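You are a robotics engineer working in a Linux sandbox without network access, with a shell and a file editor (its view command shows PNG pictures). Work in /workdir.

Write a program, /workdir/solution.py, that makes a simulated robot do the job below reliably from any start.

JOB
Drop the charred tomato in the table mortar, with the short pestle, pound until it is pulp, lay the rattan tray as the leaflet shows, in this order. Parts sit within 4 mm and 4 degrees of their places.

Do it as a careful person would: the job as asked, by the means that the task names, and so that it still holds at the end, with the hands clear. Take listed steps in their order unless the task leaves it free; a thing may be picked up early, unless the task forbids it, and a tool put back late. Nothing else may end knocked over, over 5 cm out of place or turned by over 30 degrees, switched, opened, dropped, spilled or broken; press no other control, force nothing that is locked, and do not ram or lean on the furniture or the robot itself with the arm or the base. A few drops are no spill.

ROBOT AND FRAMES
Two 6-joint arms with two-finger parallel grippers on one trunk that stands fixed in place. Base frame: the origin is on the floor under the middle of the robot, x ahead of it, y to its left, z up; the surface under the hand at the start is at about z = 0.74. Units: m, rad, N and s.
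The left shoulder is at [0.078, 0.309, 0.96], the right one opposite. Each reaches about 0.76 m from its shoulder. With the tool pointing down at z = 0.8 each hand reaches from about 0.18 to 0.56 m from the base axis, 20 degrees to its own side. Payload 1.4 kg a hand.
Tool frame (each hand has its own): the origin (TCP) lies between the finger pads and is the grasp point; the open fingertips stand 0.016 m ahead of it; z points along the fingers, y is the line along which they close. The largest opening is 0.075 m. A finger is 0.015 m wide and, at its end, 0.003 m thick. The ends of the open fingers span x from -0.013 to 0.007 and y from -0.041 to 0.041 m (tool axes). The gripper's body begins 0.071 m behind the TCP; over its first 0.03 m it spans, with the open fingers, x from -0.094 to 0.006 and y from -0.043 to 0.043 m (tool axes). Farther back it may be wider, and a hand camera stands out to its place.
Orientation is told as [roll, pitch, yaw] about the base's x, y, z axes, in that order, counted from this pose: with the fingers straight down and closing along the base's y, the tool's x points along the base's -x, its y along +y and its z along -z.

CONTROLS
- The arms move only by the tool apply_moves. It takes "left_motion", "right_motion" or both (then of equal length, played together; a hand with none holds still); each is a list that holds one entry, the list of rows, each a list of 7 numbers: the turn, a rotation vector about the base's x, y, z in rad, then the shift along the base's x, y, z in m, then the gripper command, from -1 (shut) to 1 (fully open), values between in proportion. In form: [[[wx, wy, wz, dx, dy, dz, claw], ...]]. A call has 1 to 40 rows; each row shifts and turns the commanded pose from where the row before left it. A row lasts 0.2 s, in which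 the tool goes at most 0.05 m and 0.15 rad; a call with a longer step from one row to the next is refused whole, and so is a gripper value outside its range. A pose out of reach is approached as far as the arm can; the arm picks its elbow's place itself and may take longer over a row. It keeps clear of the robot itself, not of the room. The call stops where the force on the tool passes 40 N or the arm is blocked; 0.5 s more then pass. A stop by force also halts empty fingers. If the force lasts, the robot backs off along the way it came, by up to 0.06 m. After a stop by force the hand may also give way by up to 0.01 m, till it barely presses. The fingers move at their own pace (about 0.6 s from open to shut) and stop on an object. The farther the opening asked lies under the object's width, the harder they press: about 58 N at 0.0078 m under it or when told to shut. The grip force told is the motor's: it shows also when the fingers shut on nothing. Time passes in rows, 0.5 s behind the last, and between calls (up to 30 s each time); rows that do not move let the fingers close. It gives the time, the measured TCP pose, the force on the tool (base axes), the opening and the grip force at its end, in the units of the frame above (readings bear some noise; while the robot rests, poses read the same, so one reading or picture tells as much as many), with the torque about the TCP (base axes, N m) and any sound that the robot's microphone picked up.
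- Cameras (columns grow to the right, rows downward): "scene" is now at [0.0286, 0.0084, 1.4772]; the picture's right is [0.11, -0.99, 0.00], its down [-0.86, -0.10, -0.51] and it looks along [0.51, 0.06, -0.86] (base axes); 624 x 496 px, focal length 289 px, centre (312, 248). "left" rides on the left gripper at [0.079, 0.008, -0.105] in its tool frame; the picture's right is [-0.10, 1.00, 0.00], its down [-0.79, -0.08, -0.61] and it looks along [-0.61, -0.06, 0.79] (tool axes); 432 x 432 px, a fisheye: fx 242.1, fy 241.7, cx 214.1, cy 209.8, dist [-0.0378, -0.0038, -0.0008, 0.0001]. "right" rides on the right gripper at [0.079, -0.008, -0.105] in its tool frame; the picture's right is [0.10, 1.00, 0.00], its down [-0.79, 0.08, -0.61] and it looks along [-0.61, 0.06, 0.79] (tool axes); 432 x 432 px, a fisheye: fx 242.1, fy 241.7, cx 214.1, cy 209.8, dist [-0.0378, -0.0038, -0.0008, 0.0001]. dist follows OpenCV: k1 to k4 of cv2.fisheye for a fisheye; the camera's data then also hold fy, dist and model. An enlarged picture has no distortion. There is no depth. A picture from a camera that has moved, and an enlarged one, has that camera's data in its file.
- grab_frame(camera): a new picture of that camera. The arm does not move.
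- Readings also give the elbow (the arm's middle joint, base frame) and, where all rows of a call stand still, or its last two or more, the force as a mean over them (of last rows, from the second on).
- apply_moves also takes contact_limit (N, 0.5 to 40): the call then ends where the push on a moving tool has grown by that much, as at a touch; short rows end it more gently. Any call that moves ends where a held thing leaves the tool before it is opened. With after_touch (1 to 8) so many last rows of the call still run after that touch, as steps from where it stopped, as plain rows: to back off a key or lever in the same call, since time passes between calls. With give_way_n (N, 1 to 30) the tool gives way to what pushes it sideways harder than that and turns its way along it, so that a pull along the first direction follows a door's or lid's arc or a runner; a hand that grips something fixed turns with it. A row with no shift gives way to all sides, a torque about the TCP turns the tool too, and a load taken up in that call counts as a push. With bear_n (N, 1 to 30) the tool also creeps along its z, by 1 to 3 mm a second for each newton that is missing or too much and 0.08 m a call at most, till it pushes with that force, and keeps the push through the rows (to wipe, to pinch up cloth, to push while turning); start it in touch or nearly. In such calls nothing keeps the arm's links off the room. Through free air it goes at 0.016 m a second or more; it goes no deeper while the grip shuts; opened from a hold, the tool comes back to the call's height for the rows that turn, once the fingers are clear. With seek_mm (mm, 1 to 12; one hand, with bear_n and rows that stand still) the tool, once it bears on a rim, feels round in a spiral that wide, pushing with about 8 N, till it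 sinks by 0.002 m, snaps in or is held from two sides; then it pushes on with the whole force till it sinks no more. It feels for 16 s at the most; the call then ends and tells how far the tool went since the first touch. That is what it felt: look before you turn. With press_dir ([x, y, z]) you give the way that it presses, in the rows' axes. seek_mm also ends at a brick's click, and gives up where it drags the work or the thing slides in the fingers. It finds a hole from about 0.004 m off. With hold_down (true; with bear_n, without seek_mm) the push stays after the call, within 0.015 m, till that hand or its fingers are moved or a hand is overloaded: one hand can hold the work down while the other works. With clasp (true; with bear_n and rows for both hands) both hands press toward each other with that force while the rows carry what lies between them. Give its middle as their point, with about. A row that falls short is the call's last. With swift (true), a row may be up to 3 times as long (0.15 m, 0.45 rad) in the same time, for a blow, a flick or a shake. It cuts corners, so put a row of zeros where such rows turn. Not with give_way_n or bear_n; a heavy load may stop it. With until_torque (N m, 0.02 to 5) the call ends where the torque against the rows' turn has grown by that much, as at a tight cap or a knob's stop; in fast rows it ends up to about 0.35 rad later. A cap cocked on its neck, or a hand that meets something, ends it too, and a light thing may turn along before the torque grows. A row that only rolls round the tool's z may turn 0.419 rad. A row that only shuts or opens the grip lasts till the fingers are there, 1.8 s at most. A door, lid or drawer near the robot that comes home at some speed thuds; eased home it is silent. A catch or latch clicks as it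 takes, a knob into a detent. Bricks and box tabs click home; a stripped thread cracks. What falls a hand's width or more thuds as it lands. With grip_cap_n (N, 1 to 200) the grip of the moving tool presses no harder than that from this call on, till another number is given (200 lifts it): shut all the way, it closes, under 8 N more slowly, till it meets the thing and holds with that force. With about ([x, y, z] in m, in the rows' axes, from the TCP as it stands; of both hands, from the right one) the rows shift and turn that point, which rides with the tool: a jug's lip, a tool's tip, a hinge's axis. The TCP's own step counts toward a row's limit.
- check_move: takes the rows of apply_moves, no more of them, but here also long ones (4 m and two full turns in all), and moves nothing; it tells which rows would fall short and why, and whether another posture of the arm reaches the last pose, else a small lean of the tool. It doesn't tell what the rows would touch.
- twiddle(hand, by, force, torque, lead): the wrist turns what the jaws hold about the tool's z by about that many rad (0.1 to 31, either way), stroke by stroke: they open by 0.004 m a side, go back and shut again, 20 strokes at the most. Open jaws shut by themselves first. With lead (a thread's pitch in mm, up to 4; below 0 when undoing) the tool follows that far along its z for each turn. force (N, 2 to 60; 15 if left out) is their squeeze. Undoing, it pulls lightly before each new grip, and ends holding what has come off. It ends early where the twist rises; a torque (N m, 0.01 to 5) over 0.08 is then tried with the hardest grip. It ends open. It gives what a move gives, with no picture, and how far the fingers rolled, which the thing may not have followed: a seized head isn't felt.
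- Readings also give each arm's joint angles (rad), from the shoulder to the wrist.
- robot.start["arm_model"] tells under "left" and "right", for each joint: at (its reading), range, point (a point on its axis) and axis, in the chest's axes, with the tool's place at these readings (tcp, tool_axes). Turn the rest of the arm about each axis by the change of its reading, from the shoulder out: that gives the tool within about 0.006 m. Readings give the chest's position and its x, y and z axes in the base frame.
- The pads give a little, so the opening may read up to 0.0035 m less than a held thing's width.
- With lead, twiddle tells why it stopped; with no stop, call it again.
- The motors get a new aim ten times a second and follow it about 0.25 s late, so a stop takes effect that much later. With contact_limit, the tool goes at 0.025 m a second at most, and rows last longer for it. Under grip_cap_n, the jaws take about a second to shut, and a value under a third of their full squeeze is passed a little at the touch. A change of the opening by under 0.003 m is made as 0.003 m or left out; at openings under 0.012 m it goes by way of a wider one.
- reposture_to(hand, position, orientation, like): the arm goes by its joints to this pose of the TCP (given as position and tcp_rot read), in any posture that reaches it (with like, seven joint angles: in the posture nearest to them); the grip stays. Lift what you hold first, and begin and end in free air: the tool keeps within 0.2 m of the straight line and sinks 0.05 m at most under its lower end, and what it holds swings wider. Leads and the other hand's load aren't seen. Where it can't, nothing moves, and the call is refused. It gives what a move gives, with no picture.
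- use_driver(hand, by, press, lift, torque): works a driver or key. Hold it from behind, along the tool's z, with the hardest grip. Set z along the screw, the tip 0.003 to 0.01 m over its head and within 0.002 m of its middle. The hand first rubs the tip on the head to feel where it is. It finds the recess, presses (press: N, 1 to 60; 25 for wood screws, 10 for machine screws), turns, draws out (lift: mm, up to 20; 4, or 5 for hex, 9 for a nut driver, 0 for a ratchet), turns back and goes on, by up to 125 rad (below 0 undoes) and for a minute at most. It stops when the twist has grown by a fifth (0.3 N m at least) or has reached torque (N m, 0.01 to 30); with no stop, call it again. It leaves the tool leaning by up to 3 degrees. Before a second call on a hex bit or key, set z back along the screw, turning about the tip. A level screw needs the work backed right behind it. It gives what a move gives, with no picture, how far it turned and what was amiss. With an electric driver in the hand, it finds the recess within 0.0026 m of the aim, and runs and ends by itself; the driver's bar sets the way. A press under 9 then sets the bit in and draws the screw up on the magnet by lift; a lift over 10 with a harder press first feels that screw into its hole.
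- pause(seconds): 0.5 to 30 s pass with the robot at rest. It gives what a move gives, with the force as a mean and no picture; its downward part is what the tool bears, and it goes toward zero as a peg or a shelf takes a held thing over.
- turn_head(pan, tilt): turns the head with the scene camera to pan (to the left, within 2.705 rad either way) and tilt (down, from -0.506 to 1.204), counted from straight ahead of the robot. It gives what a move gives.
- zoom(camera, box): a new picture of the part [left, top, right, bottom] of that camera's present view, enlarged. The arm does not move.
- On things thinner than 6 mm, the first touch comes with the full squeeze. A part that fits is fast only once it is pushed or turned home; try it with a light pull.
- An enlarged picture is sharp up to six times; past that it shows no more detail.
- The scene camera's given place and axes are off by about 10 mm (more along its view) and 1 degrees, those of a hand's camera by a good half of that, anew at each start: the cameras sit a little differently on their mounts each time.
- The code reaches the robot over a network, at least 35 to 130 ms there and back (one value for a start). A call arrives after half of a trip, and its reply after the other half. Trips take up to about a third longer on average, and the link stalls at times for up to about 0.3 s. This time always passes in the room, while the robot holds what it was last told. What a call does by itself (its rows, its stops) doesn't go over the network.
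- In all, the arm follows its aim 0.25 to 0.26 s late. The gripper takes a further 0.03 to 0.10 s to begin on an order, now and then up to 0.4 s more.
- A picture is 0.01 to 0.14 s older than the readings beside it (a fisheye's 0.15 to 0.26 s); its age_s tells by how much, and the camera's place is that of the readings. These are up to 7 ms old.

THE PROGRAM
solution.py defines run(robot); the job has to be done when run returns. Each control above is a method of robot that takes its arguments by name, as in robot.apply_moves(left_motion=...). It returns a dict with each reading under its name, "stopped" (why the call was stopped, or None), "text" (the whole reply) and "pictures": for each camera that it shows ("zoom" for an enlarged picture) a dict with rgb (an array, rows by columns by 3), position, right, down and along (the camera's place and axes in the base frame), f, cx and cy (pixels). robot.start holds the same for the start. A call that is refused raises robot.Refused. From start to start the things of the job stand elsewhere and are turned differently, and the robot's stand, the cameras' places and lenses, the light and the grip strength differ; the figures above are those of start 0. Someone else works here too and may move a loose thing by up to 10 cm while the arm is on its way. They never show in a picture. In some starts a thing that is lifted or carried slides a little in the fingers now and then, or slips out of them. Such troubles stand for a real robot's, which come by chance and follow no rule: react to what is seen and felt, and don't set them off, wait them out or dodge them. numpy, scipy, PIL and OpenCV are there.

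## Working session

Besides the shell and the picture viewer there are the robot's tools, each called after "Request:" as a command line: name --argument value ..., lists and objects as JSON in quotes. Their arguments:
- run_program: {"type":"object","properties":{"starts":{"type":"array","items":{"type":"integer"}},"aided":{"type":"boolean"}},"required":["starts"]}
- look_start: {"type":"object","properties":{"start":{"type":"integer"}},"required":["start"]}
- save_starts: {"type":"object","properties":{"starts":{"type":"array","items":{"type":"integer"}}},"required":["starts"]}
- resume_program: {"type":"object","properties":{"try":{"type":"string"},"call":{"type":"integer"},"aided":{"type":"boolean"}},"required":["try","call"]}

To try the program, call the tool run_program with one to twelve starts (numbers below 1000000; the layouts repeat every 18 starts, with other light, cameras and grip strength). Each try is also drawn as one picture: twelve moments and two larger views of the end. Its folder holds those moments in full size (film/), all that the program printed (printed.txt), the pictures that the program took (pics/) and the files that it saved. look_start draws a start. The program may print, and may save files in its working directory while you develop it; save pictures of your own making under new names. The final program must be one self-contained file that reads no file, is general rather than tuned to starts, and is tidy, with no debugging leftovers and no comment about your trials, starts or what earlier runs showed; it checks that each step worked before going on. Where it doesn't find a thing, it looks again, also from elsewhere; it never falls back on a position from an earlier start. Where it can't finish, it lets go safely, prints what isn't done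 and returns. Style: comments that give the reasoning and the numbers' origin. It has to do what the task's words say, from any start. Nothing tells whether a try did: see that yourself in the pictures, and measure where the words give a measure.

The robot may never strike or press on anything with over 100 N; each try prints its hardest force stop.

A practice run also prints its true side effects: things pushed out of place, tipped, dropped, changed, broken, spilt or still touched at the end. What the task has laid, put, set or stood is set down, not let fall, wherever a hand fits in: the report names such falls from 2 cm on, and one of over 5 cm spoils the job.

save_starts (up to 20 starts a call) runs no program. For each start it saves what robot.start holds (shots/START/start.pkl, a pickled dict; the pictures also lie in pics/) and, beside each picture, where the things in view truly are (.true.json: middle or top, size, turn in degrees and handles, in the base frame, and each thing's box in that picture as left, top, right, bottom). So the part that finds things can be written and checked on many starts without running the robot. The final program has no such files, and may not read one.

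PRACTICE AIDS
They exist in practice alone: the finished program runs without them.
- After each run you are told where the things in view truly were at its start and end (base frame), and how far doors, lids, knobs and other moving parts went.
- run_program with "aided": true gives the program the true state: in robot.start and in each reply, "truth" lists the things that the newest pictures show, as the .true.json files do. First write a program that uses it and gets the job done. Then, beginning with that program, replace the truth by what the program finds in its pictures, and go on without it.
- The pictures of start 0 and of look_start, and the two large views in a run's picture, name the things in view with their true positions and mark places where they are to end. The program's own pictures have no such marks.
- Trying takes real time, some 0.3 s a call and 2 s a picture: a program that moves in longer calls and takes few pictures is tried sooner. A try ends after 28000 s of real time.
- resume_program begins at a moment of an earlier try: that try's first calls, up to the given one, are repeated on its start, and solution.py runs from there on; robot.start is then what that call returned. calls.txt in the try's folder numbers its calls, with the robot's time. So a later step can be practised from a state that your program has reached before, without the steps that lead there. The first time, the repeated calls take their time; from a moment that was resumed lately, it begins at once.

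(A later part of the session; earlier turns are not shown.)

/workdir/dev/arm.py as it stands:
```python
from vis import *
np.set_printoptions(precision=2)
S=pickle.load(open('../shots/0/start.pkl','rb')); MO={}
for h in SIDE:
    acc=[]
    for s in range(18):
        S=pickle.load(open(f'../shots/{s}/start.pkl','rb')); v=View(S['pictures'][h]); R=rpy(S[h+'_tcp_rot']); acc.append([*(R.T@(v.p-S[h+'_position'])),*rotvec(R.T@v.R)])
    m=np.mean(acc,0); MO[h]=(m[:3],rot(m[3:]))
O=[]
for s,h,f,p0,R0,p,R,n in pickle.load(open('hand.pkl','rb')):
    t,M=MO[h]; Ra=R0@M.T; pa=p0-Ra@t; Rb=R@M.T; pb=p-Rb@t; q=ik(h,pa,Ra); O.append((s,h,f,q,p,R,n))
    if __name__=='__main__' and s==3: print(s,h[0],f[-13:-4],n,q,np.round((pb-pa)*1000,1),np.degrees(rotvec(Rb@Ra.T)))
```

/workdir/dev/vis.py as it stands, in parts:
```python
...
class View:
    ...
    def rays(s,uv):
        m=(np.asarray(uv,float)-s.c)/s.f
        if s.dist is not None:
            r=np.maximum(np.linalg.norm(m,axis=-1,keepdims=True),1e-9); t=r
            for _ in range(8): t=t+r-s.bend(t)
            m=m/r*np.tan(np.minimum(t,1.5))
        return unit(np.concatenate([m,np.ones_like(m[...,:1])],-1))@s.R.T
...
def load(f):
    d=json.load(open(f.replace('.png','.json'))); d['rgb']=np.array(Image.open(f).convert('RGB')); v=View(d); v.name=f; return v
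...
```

```bash
cd /workdir; cat solution.py; ls runs/004_start3 runs/004_start3/pics | head -80; cat shots/0/pics/000_scene.true.json | head -150
```

```text
import numpy as np
from scipy.spatial.transform import Rotation
DOWN = np.diag([-1.0, 1.0, -1.0])
SIDE = {'left': 1.0, 'right': -1.0}
def rot(v): return Rotation.from_rotvec(np.asarray(v,float)).as_matrix()
def rotvec(R): return Rotation.from_matrix(R).as_rotvec()
def rx(a): c,s=np.cos(a),np.sin(a); return np.array([[1,0,0],[0,c,-s],[0,s,c]])
def ry(a): c,s=np.cos(a),np.sin(a); return np.array([[c,0,s],[0,1,0],[-s,0,c]])
def rz(a): c,s=np.cos(a),np.sin(a); return np.array([[c,-s,0],[s,c,0],[0,0,1]])
def rpy(r): return rz(r[2])@ry(r[1])@rx(r[0])@DOWN
UPPER=0.264; FORE=np.hypot(0.245,0.06); FORE_RISE=np.arctan2(0.06,0.245)
WRIST=np.array([-0.044,0,-0.1663])
LO=np.array([-2.58,-1.536,-1.536,-3.107,-1.536,-2.059]); HI=np.array([2.58,2.059,1.483,-0.035,1.536,2.059])
def base(hand): return np.array([0.06,0.3*SIDE[hand],0.96])
def ik(hand,p,R):
    """q: yaw(+z), shoulder, elbow, wrist pitch (+y), roll (+x), spin (+z)"""
    w=p+R@WRIST-base(hand)
    q0=np.arctan2(w[1],w[0])
    M=rz(-q0)@R@DOWN
    a=-np.arcsin(np.clip(M[1,2],-1,1)); phi=np.arctan2(M[0,2],M[2,2]); b=np.arctan2(M[1,0],M[1,1])
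    r=np.hypot(w[0],w[1])-0.02+0.074*np.sin(phi); z=w[2]+0.074*np.cos(phi)
    d=np.hypot(r,z)
    if d>UPPER+FORE-1e-4 or d<0.05: return None
    q1=np.arctan2(r,z)-np.arccos((UPPER**2+d*d-FORE**2)/(2*UPPER*d))
    q2=np.pi/2+FORE_RISE-np.arccos((UPPER**2+FORE**2-d*d)/(2*UPPER*FORE))
    return np.array([q0,q1,q2,phi-q1-q2,a,b])
def chain(hand,q):
    p=base(hand); pts=[p]; R=rz(q[0]); ax=[R[:,2]]
    p=p+R@[0.02,0,0]; pts.append(p); ax.append(R[:,1]); R=R@ry(q[1])
    p=p+R@[0,0,UPPER]; pts.append(p); ax.append(R[:,1]); R=R@ry(q[2])
    p=p+R@[0.245,0,0.06]; pts.append(p); ax.append(R[:,1]); R=R@ry(q[3])
    p=p+R@[0,0,-0.074]; pts.append(p); ax.append(R[:,0]); R=R@rx(q[4])
    pts.append(p); ax.append(R[:,2]); R=R@rz(q[5])@DOWN
    return p-R@WRIST,R,np.array(pts),np.array(ax)
def fk(hand,q): return chain(hand,q)[:2]
def from_read(hand,j):
    s=-SIDE[hand]
    return np.array([s*j[0],j[1],j[3]-np.pi/2,j[4]-np.pi/2,-s*(j[5]-np.pi/2),-s*j[6]])
def margin(q):
    if q is None: return -1
    return min((q-LO).min(),(HI-q).min(), q[2]+np.pi/2-FORE_RISE-0.25)
def orient(az,tilt,spin=0): return rz(az)@ry(-tilt)@rz(spin)@DOWN

import pickle,time
def proj(c,p):
    d=np.array(p)-c['position']; z=d@c['along']
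    return np.array([c['cx']+c['f']*(d@c['right'])/z, c['cy']+c['f']*(d@c['down'])/z]), z
def run(robot):
    t0=time.time()
    s=robot.start; cam=s['pictures']['scene']; T=s['truth']; log=[]; st={'r':s}
    g=lambda n:[np.array(t['centre']) for t in T if t['name']==n]
    cmd={h:(np.array(s[h+'_position']),DOWN.copy()) for h in SIDE}
    grip={'left':1,'right':1}
    def rec(kind,o):
        log.append(dict(kind=kind,pic=list(o['pictures'].values())[0],read={k:v for k,v in st['r'].items() if k not in('pictures','truth','arm_model')},cmd=dict(cmd)))
    def zoom(p,r,kind='scene'):
        uv,z=proj(cam,p); h=r*cam['f']/z
        try: rec(kind,robot.zoom(camera='scene',box=[float(uv[0]-h),float(uv[1]-h),float(uv[0]+h),float(uv[1]+h)]))
        except robot.Refused as e: print(e)
    def go(**tg):
        qs={h:(ik(h,*cmd[h]),ik(h,*tg[h])) for h in tg}
        n=int(max(max(np.abs(b-a).max()/0.11,np.linalg.norm(rotvec(tg[h][1]@cmd[h][1].T))/0.11,np.linalg.norm(tg[h][0]-cmd[h][0])/0.035) for h,(a,b) in qs.items()))+1
        kw={}
        for h,(a,b) in qs.items():
            rows=[]
            for k in range(1,n+1):
                p,R=fk(h,a+(b-a)*k/n); rows.append([*rotvec(R@cmd[h][1].T),*(p-cmd[h][0]),grip[h]]); cmd[h]=(p,R)
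            rows+=[[0]*6+[grip[h]]]*2
            kw[h+'_motion']=[[[float(x) for x in r] for r in rows]]
        r=robot.apply_moves(**kw); st['r']=r
        if r['stopped'] or 'reach' in r['text']: print(r['stopped'],[l for l in r['text'].split('\n') if 'reach' in l])
    def pose(h,p,spin=0,extra=0):
        p=np.array(p,float); d=p-base(h); az=np.arctan2(d[1],d[0])
        t=next(t for t in range(0,91) if margin(ik(h,p,orient(az,np.radians(t),spin)))>0.06)
        return p,orient(az,np.radians(t+extra),spin)
    park={h:pose(h,[0.24,0.55*SIDE[h],1.02]) for h in SIDE}
    go(**park)
    tr=g('rattan tray')[0]; bs=g('rice basket'); ls=g('basket lid'); to=g('charred tomato')[0]; mo=g('table mortar')[0]
    rec('scene',robot.grab_frame(camera='scene'))
    zoom(tr+[0,0,.03],0.18); zoom((bs[1]+ls[1])/2,0.19); zoom(to+[-.04,0,0],0.19); zoom(tr,0.45)
    for c in (mo,to+[.04,0,.02],bs[0],ls[0],tr+[.06,0,.03],tr+[-.06,.06,.03],tr+[-.06,-.06,.03]): zoom(c,0.11)
    for h in ('left','right'):
        m=(bs[1]+ls[1])/2 if h=='left' else to+[-.04,0,0]
        sd=SIDE[h]; xy=lambda c,dx,dy,z:[c[0]+dx,c[1]+dy*sd,z]
        L=[pose(h,xy(m,-.13,0,.97)),pose(h,xy(m,-.13,0,.97),1.5),pose(h,xy(m,-.13,0,.97),-1.5),pose(h,xy(m,-.1,0,.93),0,25),pose(h,xy(m,0,.05,.92)),pose(h,xy(m,.11,.05,.93)),
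           pose(h,xy(m,.11,0,.95),1.5),pose(h,xy(tr,.06,.1,.95)),pose(h,xy(tr,.09,0,.95)),pose(h,xy(tr,0,0,.93)),pose(h,xy(tr,0,0,.93),1.0),pose(h,xy(tr,0,0,.93),-1.0),pose(h,xy(tr,-.11,0,.93)),pose(h,xy(tr,-.05,.1,.93))]
        for i,P in enumerate(L):
            go(**{h:P}); rec(h,robot.grab_frame(camera=h))
            if i in(0,5,8,9,13): rec(h,robot.zoom(camera=h,box=[86,50,346,310]))
            if i in(0,1,2,9,10,11): zoom(P[0]-0.07*P[1][:,2],0.13,'see_'+h)
        P=L[-1]
        for d in ([0,.02,0],[0,-.02,0],[.02,0,0],[-.02,0,0],[0,0,.02]):
            go(**{h:(P[0]+d,P[1]@ry(0.1*(d[0]>0 or d[2]>0)*-1))}); go(**{h:P}); rec(h,robot.zoom(camera=h,box=[86,50,346,310]))
        for gp in (0,-0.9,1):
            grip[h]=gp; go(**{h:P}); rec(h,robot.zoom(camera=h,box=[86,100,346,360]))
        go(**{h:pose(h,[.33,.3*sd,1.0])})
        go(**{h:park[h]})
    pickle.dump(dict(log=log,truth=T),open('log.pkl','wb'))
    print(time.time()-t0)
runs/004_start3:
calls.txt
film
film.png
log.pkl
pics
printed.txt
solution.py

runs/004_start3/pics:
000_left.json
000_left.png
000_right.json
000_right.png
000_scene.json
000_scene.png
002_scene.json
002_scene.png
003_zoom.json
003_zoom.png
004_zoom.json
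004_zoom.png
005_zoom.json
005_zoom.png
006_zoom.json
006_zoom.png
007_zoom.json
007_zoom.png
008_zoom.json
008_zoom.png
009_zoom.json
009_zoom.png
010_zoom.json
010_zoom.png
011_zoom.json
011_zoom.png
012_zoom.json
012_zoom.png
013_zoom.json
013_zoom.png
015_left.json
015_left.png
016_zoom.json
016_zoom.png
017_zoom.json
017_zoom.png
020_left.json
020_left.png
021_zoom.json
021_zoom.png
024_left.json
024_left.png
025_zoom.json
025_zoom.png
027_left.json
027_left.png
030_left.json
030_left.png
032_left.json
032_left.png
033_zoom.json
033_zoom.png
036_left.json
036_left.png
039_left.json
039_left.png
041_left.json
041_left.png
042_zoom.json
042_zoom.png
044_left.json
044_left.png
045_zoom.json
045_zoom.png
046_zoom.json
046_zoom.png
049_left.json
049_left.png
050_zoom.json
050_zoom.png
{"time_s": 0.0, "things": [{"name": "charred tomato", "centre": [0.548, -0.279, 0.761], "size": [0.049, 0.04, 0.032], "yaw": -68.0, "tilt": 0, "foot_top_z": [0.745, 0.777], "box": [416, 231, 421, 243]}, {"name": "table mortar", "centre": [0.406, -0.24, 0.786], "size": [0.111, 0.108, 0.083], "yaw": -88.0, "tilt": 0, "foot_top_z": [0.745, 0.828], "box": [399, 247, 444, 292]}, {"name": "short pestle", "centre": [0.535, -0.197, 0.815], "size": [0.032, 0.032, 0.14], "yaw": -88.0, "tilt": 0, "foot_top_z": [0.745, 0.885], "box": [392, 215, 402, 238]}, {"name": "rattan tray", "centre": [0.537, 0.037, 0.783], "size": [0.336, 0.336, 0.086], "yaw": -91.0, "tilt": 0, "foot_top_z": [0.74, 0.826], "box": [260, 174, 378, 273]}, {"name": "rice basket", "centre": [0.402, 0.325, 0.779], "size": [0.076, 0.076, 0.068], "yaw": -91.0, "tilt": 0, "foot_top_z": [0.745, 0.813], "box": [193, 237, 228, 272]}, {"name": "sticky rice ball", "centre": [0.381, -0.376, 0.767], "size": [0.054, 0.054, 0.044], "yaw": -88.0, "tilt":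 0, "foot_top_z": [0.745, 0.789], "box": [455, 279, 478, 297]}, {"name": "basket lid", "centre": [0.404, 0.445, 0.771], "size": [0.086, 0.086, 0.052], "yaw": -91.0, "tilt": 0, "foot_top_z": [0.745, 0.797], "box": [154, 239, 189, 269]}, {"name": "round aubergine", "centre": [0.634, -0.367, 0.762], "size": [0.038, 0.038, 0.034], "yaw": -88.0, "tilt": 0, "foot_top_z": [0.745, 0.779]}, {"name": "rice basket", "centre": [0.514, 0.324, 0.779], "size": [0.076, 0.076, 0.068], "yaw": -91.0, "tilt": 0, "foot_top_z": [0.745, 0.813], "box": [206, 206, 237, 239]}, {"name": "sticky rice ball", "centre": [0.466, -0.373, 0.767], "size": [0.054, 0.054, 0.044], "yaw": -88.0, "tilt": 0, "foot_top_z": [0.745, 0.789]}, {"name": "basket lid", "centre": [0.516, 0.444, 0.771], "size": [0.086, 0.086, 0.052], "yaw": -91.0, "tilt": 0, "foot_top_z": [0.745, 0.797], "box": [169, 209, 202, 237]}, {"name": "round aubergine", "centre": [0.631, -0.292, 0.762], "size": [0.038, 0.038, 0.034], "yaw": -88.0, "tilt": 0, "foot_top_z": [0.745, 0.779]}, {"name": "rice basket", "centre": [0.626, 0.322, 0.779], "size": [0.076, 0.076, 0.068], "yaw": -91.0, "tilt": 0, "foot_top_z": [0.745, 0.813], "box": [218, 178, 246, 210]}, {"name": "sticky rice ball", "centre": [0.551, -0.37, 0.767], "size": [0.054, 0.054, 0.044], "yaw": -88.0, "tilt": 0, "foot_top_z": [0.745, 0.789]}, {"name": "basket lid", "centre": [0.628, 0.442, 0.771], "size": [0.086, 0.086, 0.052], "yaw": -91.0, "tilt": 0, "foot_top_z": [0.745, 0.797], "box": [183, 182, 212, 208]}, {"name": "round aubergine", "centre": [0.629, -0.217, 0.762], "size": [0.038, 0.038, 0.034], "yaw": -88.0, "tilt": 0, "foot_top_z": [0.745, 0.779], "box": [395, 207, 403, 218]}]}
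```

```bash
cd /workdir/dev; cat mont.py; python mont.py /tmp/a.png 3 1 ../runs/004_start3/pics/002_scene.png ../runs/004_start3/pics/00[3-7]_zoom.png; python -c "
import pickle
S=pickle.load(open('../shots/0/start.pkl','rb'))
print({k:(v if k not in ('pictures','arm_model','text') else '...') for k,v in S.items()})
print({k:(v if k!='rgb' else '') for k,v in S['pictures']['left'].items()})
"; python -c "
from arm import *
np.set_printoptions(precision=5)
print(MO)"
```

```text
import sys
from PIL import Image
def mont(files,out,cols=3,scale=1.0):
    ims=[Image.open(f).convert('RGB') for f in files]
    ims=[i.resize((int(i.width*scale),int(i.height*scale)),Image.LANCZOS) for i in ims]
    w=max(i.width for i in ims);h=max(i.height for i in ims)
    rows=(len(ims)+cols-1)//cols
    W=Image.new('RGB',(w*min(cols,len(ims)),h*rows))
    for k,i in enumerate(ims): W.paste(i,(w*(k%cols),h*(k//cols)))
    W.save(out)
if __name__=='__main__':
    mont(sys.argv[4:],sys.argv[1],int(sys.argv[2]),float(sys.argv[3]))
{'stopped': None, 'text': '...', 'time': 0.0, 'left_position': [0.2831, 0.4343, 1.017], 'left_tcp_rot': [0.017, -0.004, 0.002], 'left_ft_force': [-0.4, -0.1, 0.5], 'left_moment': [-0.02, -0.02, -0.03], 'left_grip_width': 0.0749, 'left_grip_force': 0.1, 'left_joint angles': [-0.457, 0.101, 0.0, 1.571, 1.459, 1.587, -0.456], 'left_elbow': [0.102, 0.3208, 1.2229], 'right_position': [0.2802, -0.1798, 1.018], 'right_tcp_rot': [0.004, 0.007, 0.004], 'right_ft_force': [1.0, 0.6, -0.3], 'right_moment': [0.01, 0.01, -0.03], 'right_grip_width': 0.0749, 'right_grip_force': 0.0, 'right_joint angles': [0.422, 0.082, 0.0, 1.59, 1.475, 1.564, 0.421], 'right_elbow': [0.0979, -0.283, 1.2229], 'chest position': [-0.0002, -0.0, 0.96], 'chest axes': [[1.0, 0.0004, 0.0], [-0.0004, 1.0, 0.0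], [0.0, 0.0, 1.0]], 'head pan, tilt': [0.112, 1.037], 'pictures': '...', 'arm_model': '...'}
{'position': array([0.2039, 0.44  , 1.1214]), 'right': array([0.0957, 0.9952, 0.0194]), 'down': array([ 0.7854, -0.0874,  0.6127]), 'along': array([ 0.6115, -0.0435, -0.7901]), 'f': 242.1, 'cx': 214.1, 'cy': 209.8, 'fy': 241.7, 'dist': array([-0.0378, -0.0038, -0.0008,  0.0001]), 'model': 'fisheye', 'age_s': 0.199, 'rgb': ''}
{'left': (array([ 0.0792 ,  0.00781, -0.10432]), array([[-0.09755, -0.78701, -0.60918],
       [ 0.99523, -0.077  , -0.05989],
       [ 0.00022, -0.61212,  0.79076]])), 'right': (array([ 0.07931, -0.00746, -0.10524]), array([[ 0.09733, -0.78698, -0.60925],
       [ 0.99525,  0.07709,  0.0594 ],
       [ 0.00022, -0.61214,  0.79075]]))}
```

View /tmp/a.png

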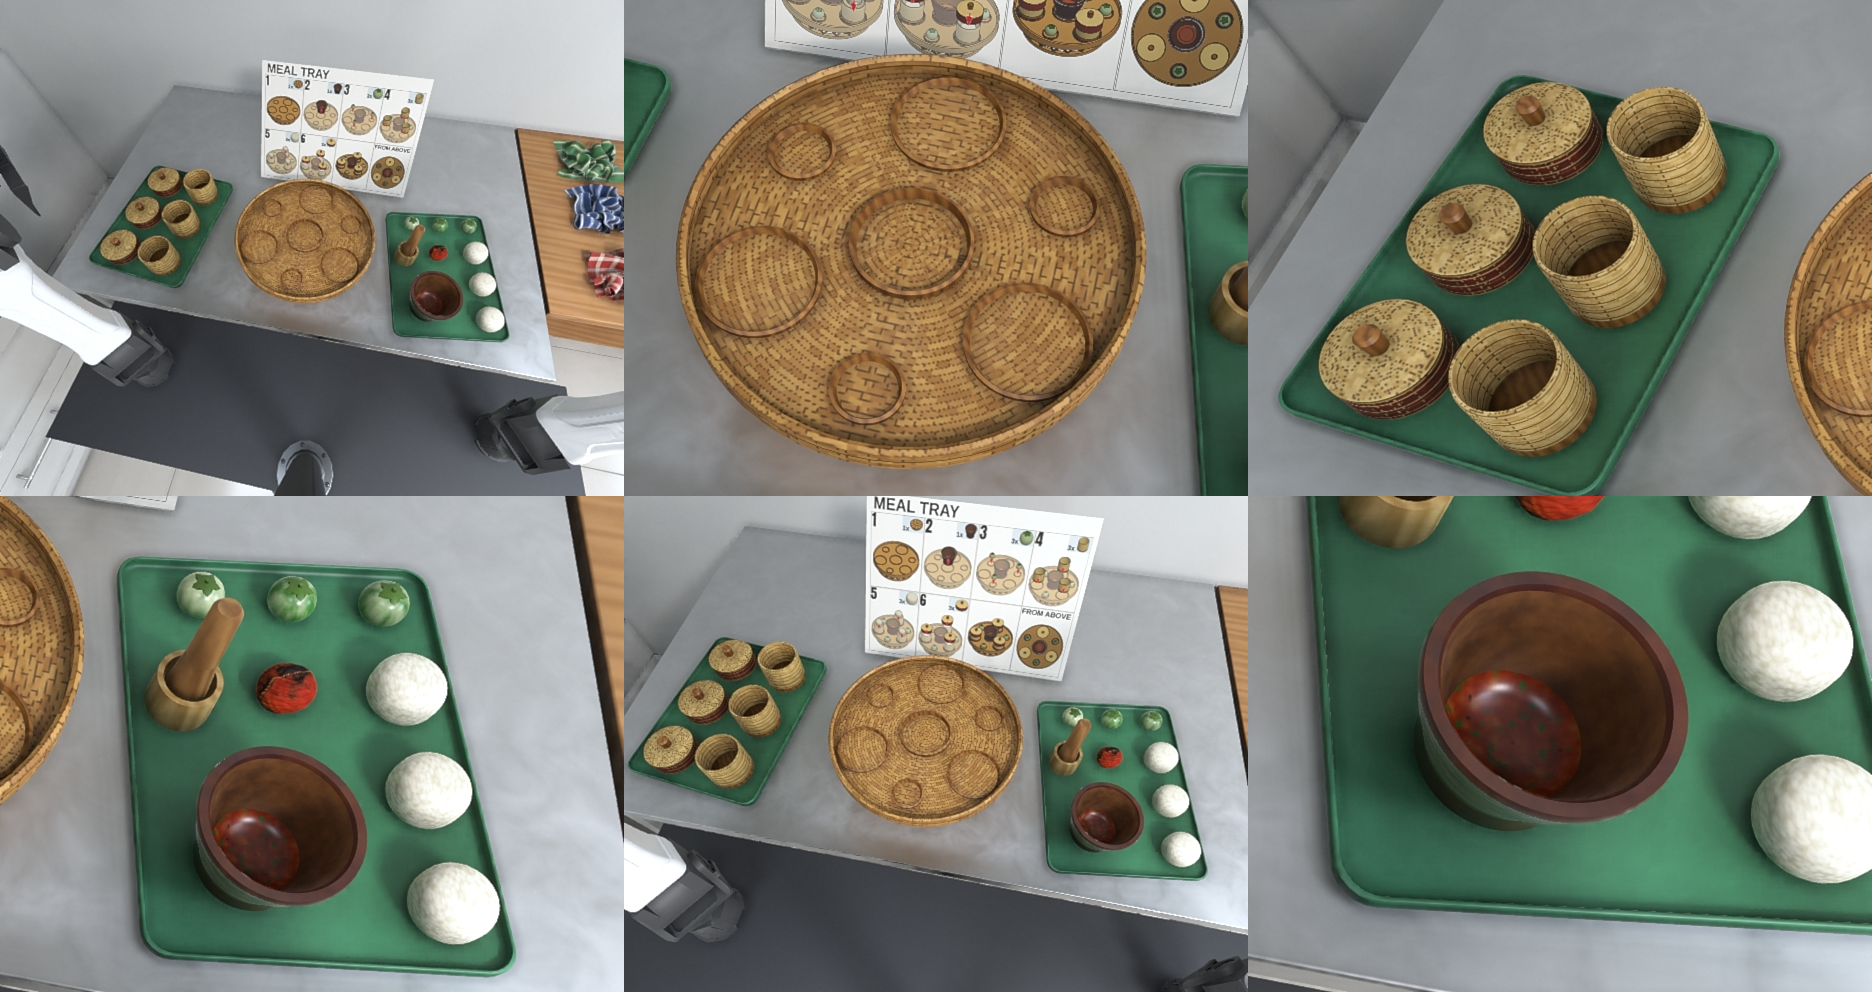

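```bash
cd /workdir/dev; P=../runs/004_start3/pics; ls $P/*right.png | tr '\n' ' '; python mont.py /tmp/a.png 4 1 $P/015_left.png $P/016_zoom.png $P/032_left.png $P/044_left.png $(ls $P/*right.png | sed -n '2p;6p;7p;11p'); sed -n 1,12p ../runs/004_start3/calls.txt | cut -c1-300
```

```text
../runs/004_start3/pics/000_right.png ../runs/004_start3/pics/088_right.png ../runs/004_start3/pics/093_right.png ../runs/004_start3/pics/097_right.png ../runs/004_start3/pics/100_right.png ../runs/004_start3/pics/103_right.png ../runs/004_start3/pics/105_right.png ../runs/004_start3/pics/109_right.png ../runs/004_start3/pics/111_right.png ../runs/004_start3/pics/114_right.png ../runs/004_start3/pics/117_right.png ../runs/004_start3/pics/121_right.png ../runs/004_start3/pics/125_right.png ../runs/004_start3/pics/128_right.png ../runs/004_start3/pics/130_right.png 1 3.8 s apply_moves
2 3.9 s grab_frame
3 4.0 s zoom
4 4.0 s zoom
5 4.1 s zoom
6 4.2 s zoom
7 4.2 s zoom
8 4.3 s zoom
9 4.4 s zoom
10 4.5 s zoom
11 4.6 s zoom
12 4.7 s zoom
```

View /tmp/a.png

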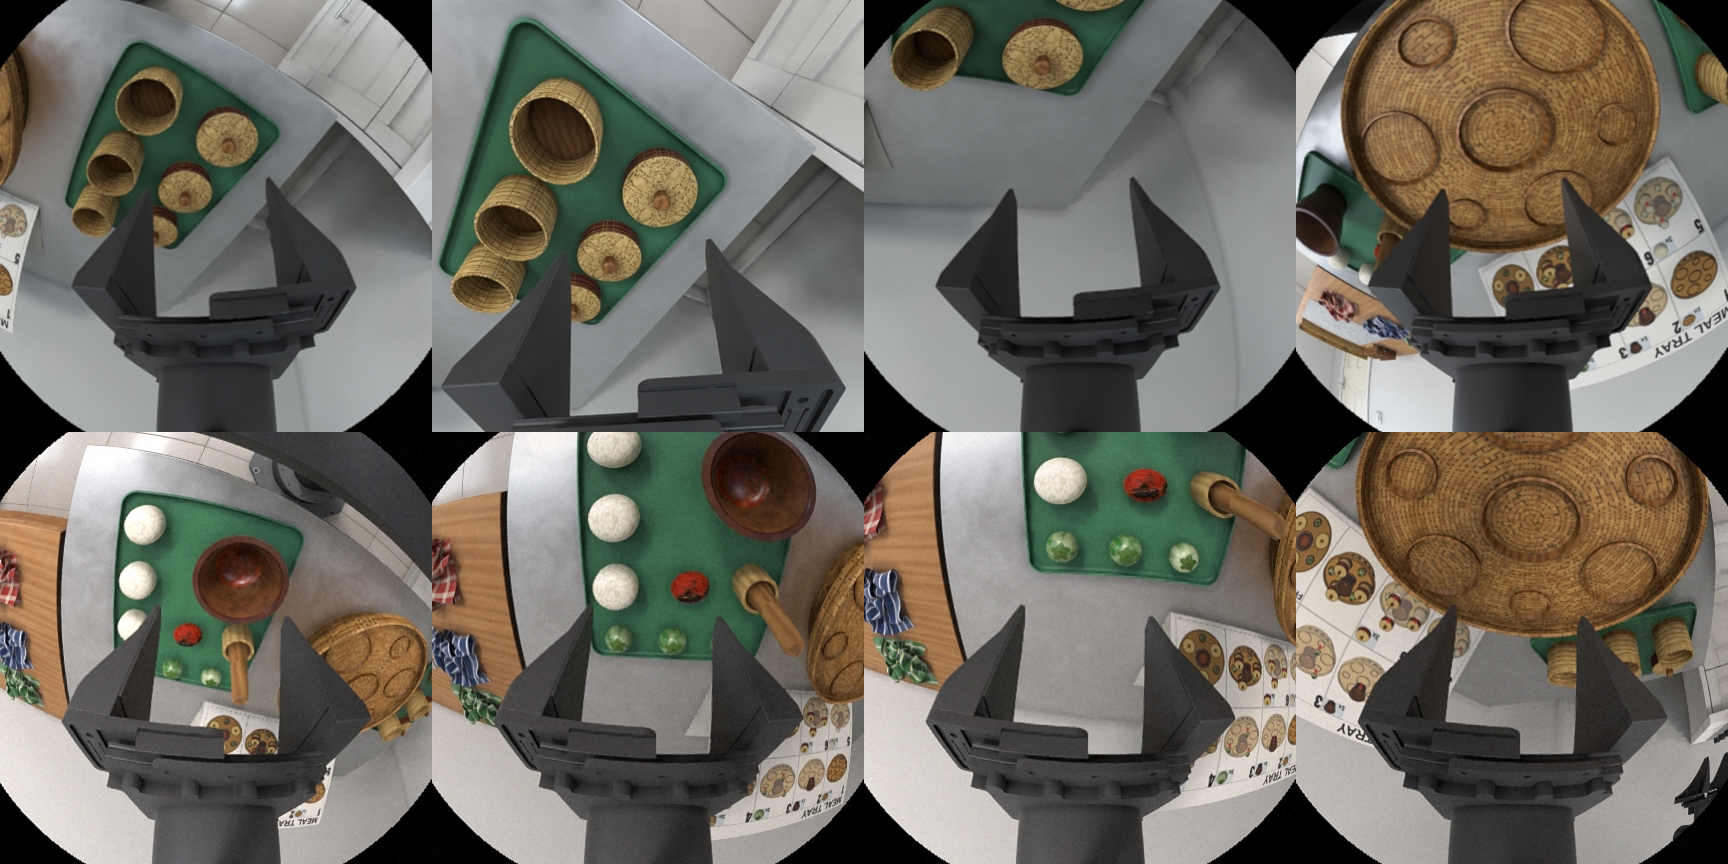

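```bash
cd /workdir/dev/src
cat > 00_head.py <<'EOF'
"""Pound the tomato in the mortar, then lay the rattan tray as the leaflet shows.

Every part is a solid of revolution of known size, so it is found by fitting its outline to
a picture.  The scene camera stands still and defines the frame in which the parts are kept.
The arms' readings are off by more than the 4 mm asked for, so each hand camera is located
against the tray's weave and the parts' outlines.  That calibrates the arm, and it guides the
last millimetres of every pick and every placing.  After each step the scene camera checks
the table again, and the next step is chosen from what it shows.

Lengths are in metres and angles in radians unless a table says millimetres.
"""
import cv2
import numpy as np

MM = 0.001
UP = np.array([0.0, 0.0, 1.0])


class Setback(Exception):
    """A step went wrong in a way that another look and another attempt may mend."""


EOF
cat > 10_kin.py <<'EOF'
# ---------------------------------------------------------------------------------------------
# Rotations and the arms' kinematics.  These work on stacks of poses as well as on single ones.
# ---------------------------------------------------------------------------------------------

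def norm(v):
    return np.linalg.norm(v, axis=-1)


def unit(v):
    return v / np.maximum(norm(v)[..., None], 1e-12)


def rot(vector):
    return cv2.Rodrigues(np.array(vector, float))[0]


def rotvec(matrix):
    return cv2.Rodrigues(np.array(matrix, float))[0][:, 0]


def turn(axis, angle):
    """Rotation about the axis 'x', 'y' or 'z'."""
    k = "xyz".index(axis)
    i, j = (k + 1) % 3, (k + 2) % 3
    m = np.zeros(np.shape(angle) + (3, 3))
    m[..., k, k] = 1
    m[..., i, i] = m[..., j, j] = np.cos(angle)
    m[..., j, i] = np.sin(angle)
    m[..., i, j] = -np.sin(angle)
    return m


def apply(matrix, vector):
    return (matrix @ np.asarray(vector, float)[..., None])[..., 0]


def heading(angle):
    return apply(turn("z", angle), [1, 0, 0])


def lattice(*axes):
    """All combinations of the values, one to a row."""
    return np.stack(np.meshgrid(*axes, indexing="ij"), -1).reshape(-1, len(axes))


# Links and joint ranges are those of the robot's arm_model.  The joints are counted here as
# yaw, shoulder, elbow, wrist pitch, wrist roll and spin.
SIDE = {"left": 1.0, "right": -1.0}
DOWN = np.diag([-1.0, 1.0, -1.0])
AXES = "zyyyxz"
LINKS = np.array([[0, 0, 0], [0.02, 0, 0], [0, 0, 0.264], [0.245, 0, 0.06], [0, 0, -0.074],
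                  [0, 0, 0]])
WRIST = np.array([-0.044, 0, -0.1663])
UPPER_ARM, FOREARM = norm(LINKS[2]), norm(LINKS[3])
STRAIGHT_ELBOW = -np.arctan2(LINKS[3, 0], LINKS[3, 2])
# The elbow is kept 0.25 rad from straight, where the tool would stop following small steps.
JOINT_MIN = np.array([-2.58, -1.536, STRAIGHT_ELBOW + 0.25, -3.107, -1.536, -2.059])
JOINT_MAX = np.array([2.58, 2.059, 1.483, -0.035, 1.536, 2.059])


def shoulder(hand):
    return np.array([0.06, 0.3 * SIDE[hand], 0.96])


def tool_axes(azimuth, tilt, roll=0.0):
    """The tool leaning by tilt, fingertips toward azimuth; with no roll the jaws close level."""
    return turn("z", azimuth) @ turn("x", roll) @ turn("y", -tilt) @ DOWN


def forward(hand, q):
    """The tool's position and axes, and each joint's position and axis."""
    p, axes, points, lines = shoulder(hand) + 0 * q[..., :3], np.eye(3), [], []
    for j, name in enumerate(AXES):
        p = p + apply(axes, LINKS[j])
        axes = axes @ turn(name, q[..., j])
        points.append(p)
        lines.append(axes[..., "xyz".index(name)])
    axes = axes @ DOWN
    return p - apply(axes, WRIST), axes, np.stack(points, -2), np.stack(lines, -2)


def inverse(hand, p, axes):
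    """Joint angles with the elbow up.  Out of reach the elbow comes out straight."""
    w = p + apply(axes, WRIST) - shoulder(hand)
    yaw = np.arctan2(w[..., 1], w[..., 0])
    m = turn("z", -yaw) @ axes @ DOWN
    roll = -np.arcsin(np.clip(m[..., 1, 2], -1, 1))
    pitch = np.arctan2(m[..., 0, 2], m[..., 2, 2])
    spin = np.arctan2(m[..., 1, 0], m[..., 1, 1])
    out = norm(w[..., :2]) - LINKS[1, 0] - LINKS[4, 2] * np.sin(pitch)
    up = w[..., 2] - LINKS[4, 2] * np.cos(pitch)
    span = np.hypot(out, up)

    def corner(a, b, opposite):
        return np.arccos(np.clip((a * a + b * b - opposite ** 2) / (2 * a * b), -1, 1))

    lift = np.arctan2(out, up) - corner(UPPER_ARM, span, FOREARM)
    elbow = STRAIGHT_ELBOW + np.pi - corner(UPPER_ARM, FOREARM, span)
    return np.stack([yaw, lift, elbow, pitch - lift - elbow, roll, spin], -1)


def joint_room(q):
    return np.minimum(q - JOINT_MIN, JOINT_MAX - q).min(-1)


def gravity_torque(hand, q):
    """Torque on the three pitch joints.  Rough link masses do: the give per N m is fitted."""
    p, axes, joints, lines = forward(hand, q)
    centres = [(joints[..., j, :] + joints[..., j + 1, :]) / 2 for j in (1, 2, 3)]
    centres.append(p + apply(axes, [-0.04, 0, -0.1]))
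    weights = 9.8 * np.array([1.3, 0.9, 0.8, 0.7])
    outward = heading(q[..., 0])
    torque = np.zeros_like(q)
    for j in (1, 2, 3):
        for centre, weight in zip(centres[j - 1:], weights[j - 1:]):
            torque[..., j] += weight * ((centre - joints[..., j, :]) * outward).sum(-1)
    return torque


EOF
cat > 20_shapes.py <<'EOF'
# ---------------------------------------------------------------------------------------------
# The parts
# ---------------------------------------------------------------------------------------------

class Shape:
    """A solid of revolution.

    profile: (radius, height) in mm, from the foot's middle outward, up and back to the axis.
    creases: corners of the profile that show as a line even where they are no silhouette.
    """
    CELL, FIELD = 0.5 * MM, 0.09    # grain of the distance table, and its reach round the solid

    def __init__(self, profile, creases=(), step=2.5 * MM):
        self.profile = v = np.array(profile, float) * MM
        self.radius, self.height = v.max(0)
        self.step = step
        self.sides = d = np.diff(v, axis=0)
        self.normals = unit(np.column_stack([d[:, 1], -d[:, 0]]))
        self.convex = np.r_[False, d[:-1, 0] * d[1:, 1] > d[:-1, 1] * d[1:, 0]]
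        self.creased = np.isin(np.arange(len(d)), creases)
        # An outline is made of arcs of the corners' circles and of lines along the sides.
        self.arcs = np.array([(i, a) for i in range(1, len(d)) for a in np.linspace(
            0, 2 * np.pi, max(8, int(2 * np.pi * v[i, 0] / step)), endpoint=False)])
        counts = np.maximum(1, norm(d) / step).astype(int)
        self.lines = np.array([(i, (k + 0.5) / n) for i, n in enumerate(counts)
                               for k in range(n) if self.normals[i, 0] > 1e-6])
        size = (np.array([self.height + 2 * self.FIELD, self.radius + self.FIELD]) / self.CELL)
        solid = np.zeros(size.astype(int), np.uint8)
        cv2.fillPoly(solid, [np.round((v + [0, self.FIELD]) / self.CELL).astype(np.int32)], 1)
        self.table = self.CELL * (cv2.distanceTransform(1 - solid, cv2.DIST_L2, 5)
                                  - cv2.distanceTransform(solid, cv2.DIST_L2, 5))

    def outline(self, eye):
        """Points of the outline seen from eye, with their tangents and outward normals."""
        v, d, n = self.profile, self.sides, self.normals
        away = norm(eye[:2])
        i, angle = self.arcs[:, 0].astype(int), self.arcs[:, 1]
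        below, above = (n[j, 0] * (away * np.cos(angle) - v[i, 0])
                        + n[j, 1] * (eye[2] - v[i, 1]) > 0 for j in (i - 1, i))
        shown = ((below != above) & self.convex[i]) | (below & above & self.creased[i])
        i, angle = i[shown], angle[shown]
        j, along = self.lines[:, 0].astype(int), self.lines[:, 1:]
        grazing = (v[j, 0] - n[j, 1] * (eye[2] - v[j, 1]) / n[j, 0]) / max(away, 1e-6)
        shown = np.tile(np.flatnonzero(abs(grazing) < 1), 2)
        j, along = j[shown], along[shown]
        sides = np.arccos(grazing[shown]) * np.repeat([1, -1], len(shown) // 2)
        spun = turn("z", np.r_[angle, sides] + np.arctan2(eye[1], eye[0]))
        points = np.insert(np.vstack([v[i], v[j] + along * d[j]]), 1, 0, axis=1)
        normals = np.insert(np.vstack([n[i - 1] + n[i], n[j]]), 1, 0, axis=1)
        tangents = np.vstack([np.tile([0, 1, 0], (len(i), 1)), np.insert(d[j], 1, 0, axis=1)])
        return apply(spun, points), apply(spun, unit(tangents)), apply(spun, normals)

    def hit(self, eye, rays):
        """How far each ray goes till it meets one of the profile's cones; inf if it misses."""
        start = self.profile[:-1]
        rise = np.where(abs(self.sides[:, 1]) < 1e-5, 1e-5, self.sides[:, 1])
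        slope = self.sides[:, 0] / rise
        radius, growth = start[:, 0] + slope * (eye[2] - start[:, 1]), rays[:, 2:] * slope
        a = (rays[:, :2] ** 2).sum(1)[:, None] - growth ** 2 + 1e-15
        b = (rays[:, :2] @ eye[:2])[:, None] - radius * growth
        square = b * b - a * (eye[:2] @ eye[:2] - radius ** 2)
        way = (np.sqrt(np.maximum(square, 0)) * [[[-1]], [[1]]] - b) / a
        along = (eye[2] + way * rays[:, 2:] - start[:, 1]) / rise
        met = (square > 0) & (along >= 0) & (along <= 1) & (way > 0)
        return np.where(met, way, np.inf).min((0, 2))

    def distance(self, points):
        rows = ((points[..., 2] + self.FIELD) / self.CELL + 0.5).astype(int)
        columns = (np.hypot(points[..., 0], points[..., 1]) / self.CELL + 0.5).astype(int)
        return self.table[rows.clip(0, len(self.table) - 1),
                          columns.clip(0, self.table.shape[1] - 1)]

    def skin(self, count):
        """Points spread evenly over the surface, along a golden-angle spiral."""
        v = self.profile
        area = np.r_[0, np.cumsum(norm(self.sides) * (v[:-1, 0] + v[1:, 0]))]
        at = (np.arange(count) + 0.5) / count * area[-1]
        radius, height = (np.interp(at, area, v[:, k])[:, None] for k in (0, 1))
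        return radius * heading(2.4 * np.arange(count)) + height * UP


def bun(radius, height, squareness):
    """The profile of a superellipsoid."""
    t = np.linspace(-np.pi / 2, np.pi / 2, 15)
    wide, high = abs(np.cos(t)) ** (2 / squareness), abs(np.sin(t)) ** (2 / squareness)
    return np.column_stack([radius * wide, height / 2 * (1 + np.sign(t) * high)])


def hoop(inner, outer, height):
    return [(0, 0), (outer, 0), (outer, height), (inner, height), (inner, 0.1), (0, 0.1)]


# Profiles as measured from the parts' outlines in enlarged pictures.
SHAPES = {
    "tray": Shape([(0, 0), (120, 0), (110, 59), (167.8, 60), (167.8, 83), (164.3, 86),
                   (161.8, 86), (160, 68.5), (0, 68.5)], step=6 * MM),
    "mortar": Shape([(0, 0), (36.7, 0), (36.7, 10), (34.1, 14), (52.4, 75), (55.2, 77),
                     (55.2, 83), (48.5, 83), (31, 26.4), (20, 19), (0, 17)]),
    "pestle": Shape([(0, 0), (12, 3), (16.2, 12), (16.2, 30), (12.7, 71), (11, 135),
                     (8.3, 140), (0, 140)]),
    "cup": Shape([(0, 0), (25.5, 0), (25.5, 40), (20.5, 40), (20.5, 0.1), (0, 0.1)]),
    "basket": Shape([(0, 0), (37.8, 0), (37.8, 9), (37.6, 68), (34.6, 68), (34.6, 12.8),
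                     (0, 12.8)], creases=(2, 5)),
    "lid": Shape([(0, 28), (40, 28), (40, 0), (42.7, 0), (42.7, 28.2), (42.9, 31), (7.9, 32.2),
                  (9.4, 48), (6.3, 52), (0, 52)], creases=(4, 6)),
    "rice ball": Shape(bun(27, 44, 3.1)),
    "aubergine": Shape(bun(18.9, 33.8, 2.25)),
    "tomato": Shape(bun(22.3, 32, 2.2)),
    "mortar ring": Shape(hoop(41.5, 44.5, 8)),
    "basket ring": Shape(hoop(41, 44, 5)),
    "aubergine ring": Shape(hoop(22, 25, 5)),
}
TABLE = 0.740           # as the task gives it; the scene camera's height is fitted to this
MAT_FLOOR = 5 * MM      # the green serving trays' floor over the table
TRAY_FLOOR = 68.5 * MM  # the rattan tray's floor over its foot
BASKET_FLOOR = 12.8 * MM


class Thing:
    """A part, with the position of its foot's middle and its axes."""

    def __init__(self, kind, p, axes=np.eye(3)):
        self.kind, self.shape = kind, SHAPES[kind]
        self.p, self.axes = np.array(p, float), axes

    @property
    def middle(self):
        return self.p + self.axes[:, 2] * self.shape.height / 2

    @property
    def size(self):
        """The radius of a ball round the middle that holds it all."""
        return np.hypot(self.shape.radius, self.shape.height / 2)

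    @property
    def lean(self):
        return np.arccos(np.clip(self.axes[2, 2], -1, 1))

    def copy(self):
        return Thing(self.kind, self.p, self.axes)

    def outline(self, eye):
        points, tangents, normals = self.shape.outline((eye - self.p) @ self.axes)
        return self.p + points @ self.axes.T, tangents @ self.axes.T, normals @ self.axes.T

    def hit(self, eye, rays):
        way = np.full(len(rays), np.inf)
        to_middle = self.middle - eye
        near = to_middle @ to_middle - (rays @ to_middle) ** 2 < self.size ** 2
        if near.any():
            way[near] = self.shape.hit((eye - self.p) @ self.axes, rays[near] @ self.axes)
        return way

    def distance(self, points):
        return self.shape.distance((points - self.p) @ self.axes)


def first_hit(things, eye, rays):
    return np.min([np.full(len(rays), np.inf)] + [t.hit(eye, rays) for t in things], axis=0)


EOF
cd ..; python -c "
import pickle
print({k:round(float(v),1) for k,v in pickle.load(open('D.pkl','rb')).items()})"
cat > /tmp/col.py <<'EOF'
import sys; sys.path.insert(0,'/workdir/dev')
import os; os.chdir('/workdir/dev')
from dims import *
import matplotlib
EOF
python /tmp/col.py; python mont.py /tmp/a.png 6 0.5 ../shots/*/pics/000_scene.png
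```

```text
{'b_r': 37.8, 'b_rt': 37.6, 'b_ri': 34.6, 'b_fl': 12.8, 'b_band': 1.3, 'l_r': 42.9, 'l_h': 28.2, 'l_k0': 7.9, 'l_k1': 9.4, 'l_kh': 48.2, 'l_k2': 6.3, 'm_f': 36.7, 'm_fh': 10.2, 'm_w': 34.1, 'm_wh': 14.0, 'm_b': 52.4, 'm_bh': 74.9, 'm_r': 55.2, 'm_ri': 48.5, 'm_fr': 31.0, 'm_fl': 26.4, 'p_r': 16.2, 'p_h1': 30.4, 'p_r2': 12.7, 'p_h2': 71.0, 'p_r3': 11.0, 'p_h3': 135.3, 'p_r4': 8.3, 'c_r': 25.5, 'c_h': 40.2, 'c_ri': 20.0, 's_r': 27.1, 's_n': 3.1, 's_h': 44.1, 'a_r': 18.9, 'a_n': 2.2, 'a_h': 33.8, 't_r': 167.9, 't_h': 82.8, 't_r2': 164.3, 't_r0': 167.8, 't_h0': 60.0, 't_ri': 161.8, 't_fl': 66.0, 't_rf': 158.0, 'l_r0': 42.7, 'l_b': 28.0, 'l_h2': 32.2}Traceback (most recent call last):
  File "/tmp/col.py", line 4, in <module>
    import matplotlib
ModuleNotFoundError: No module named 'matplotlib'
```

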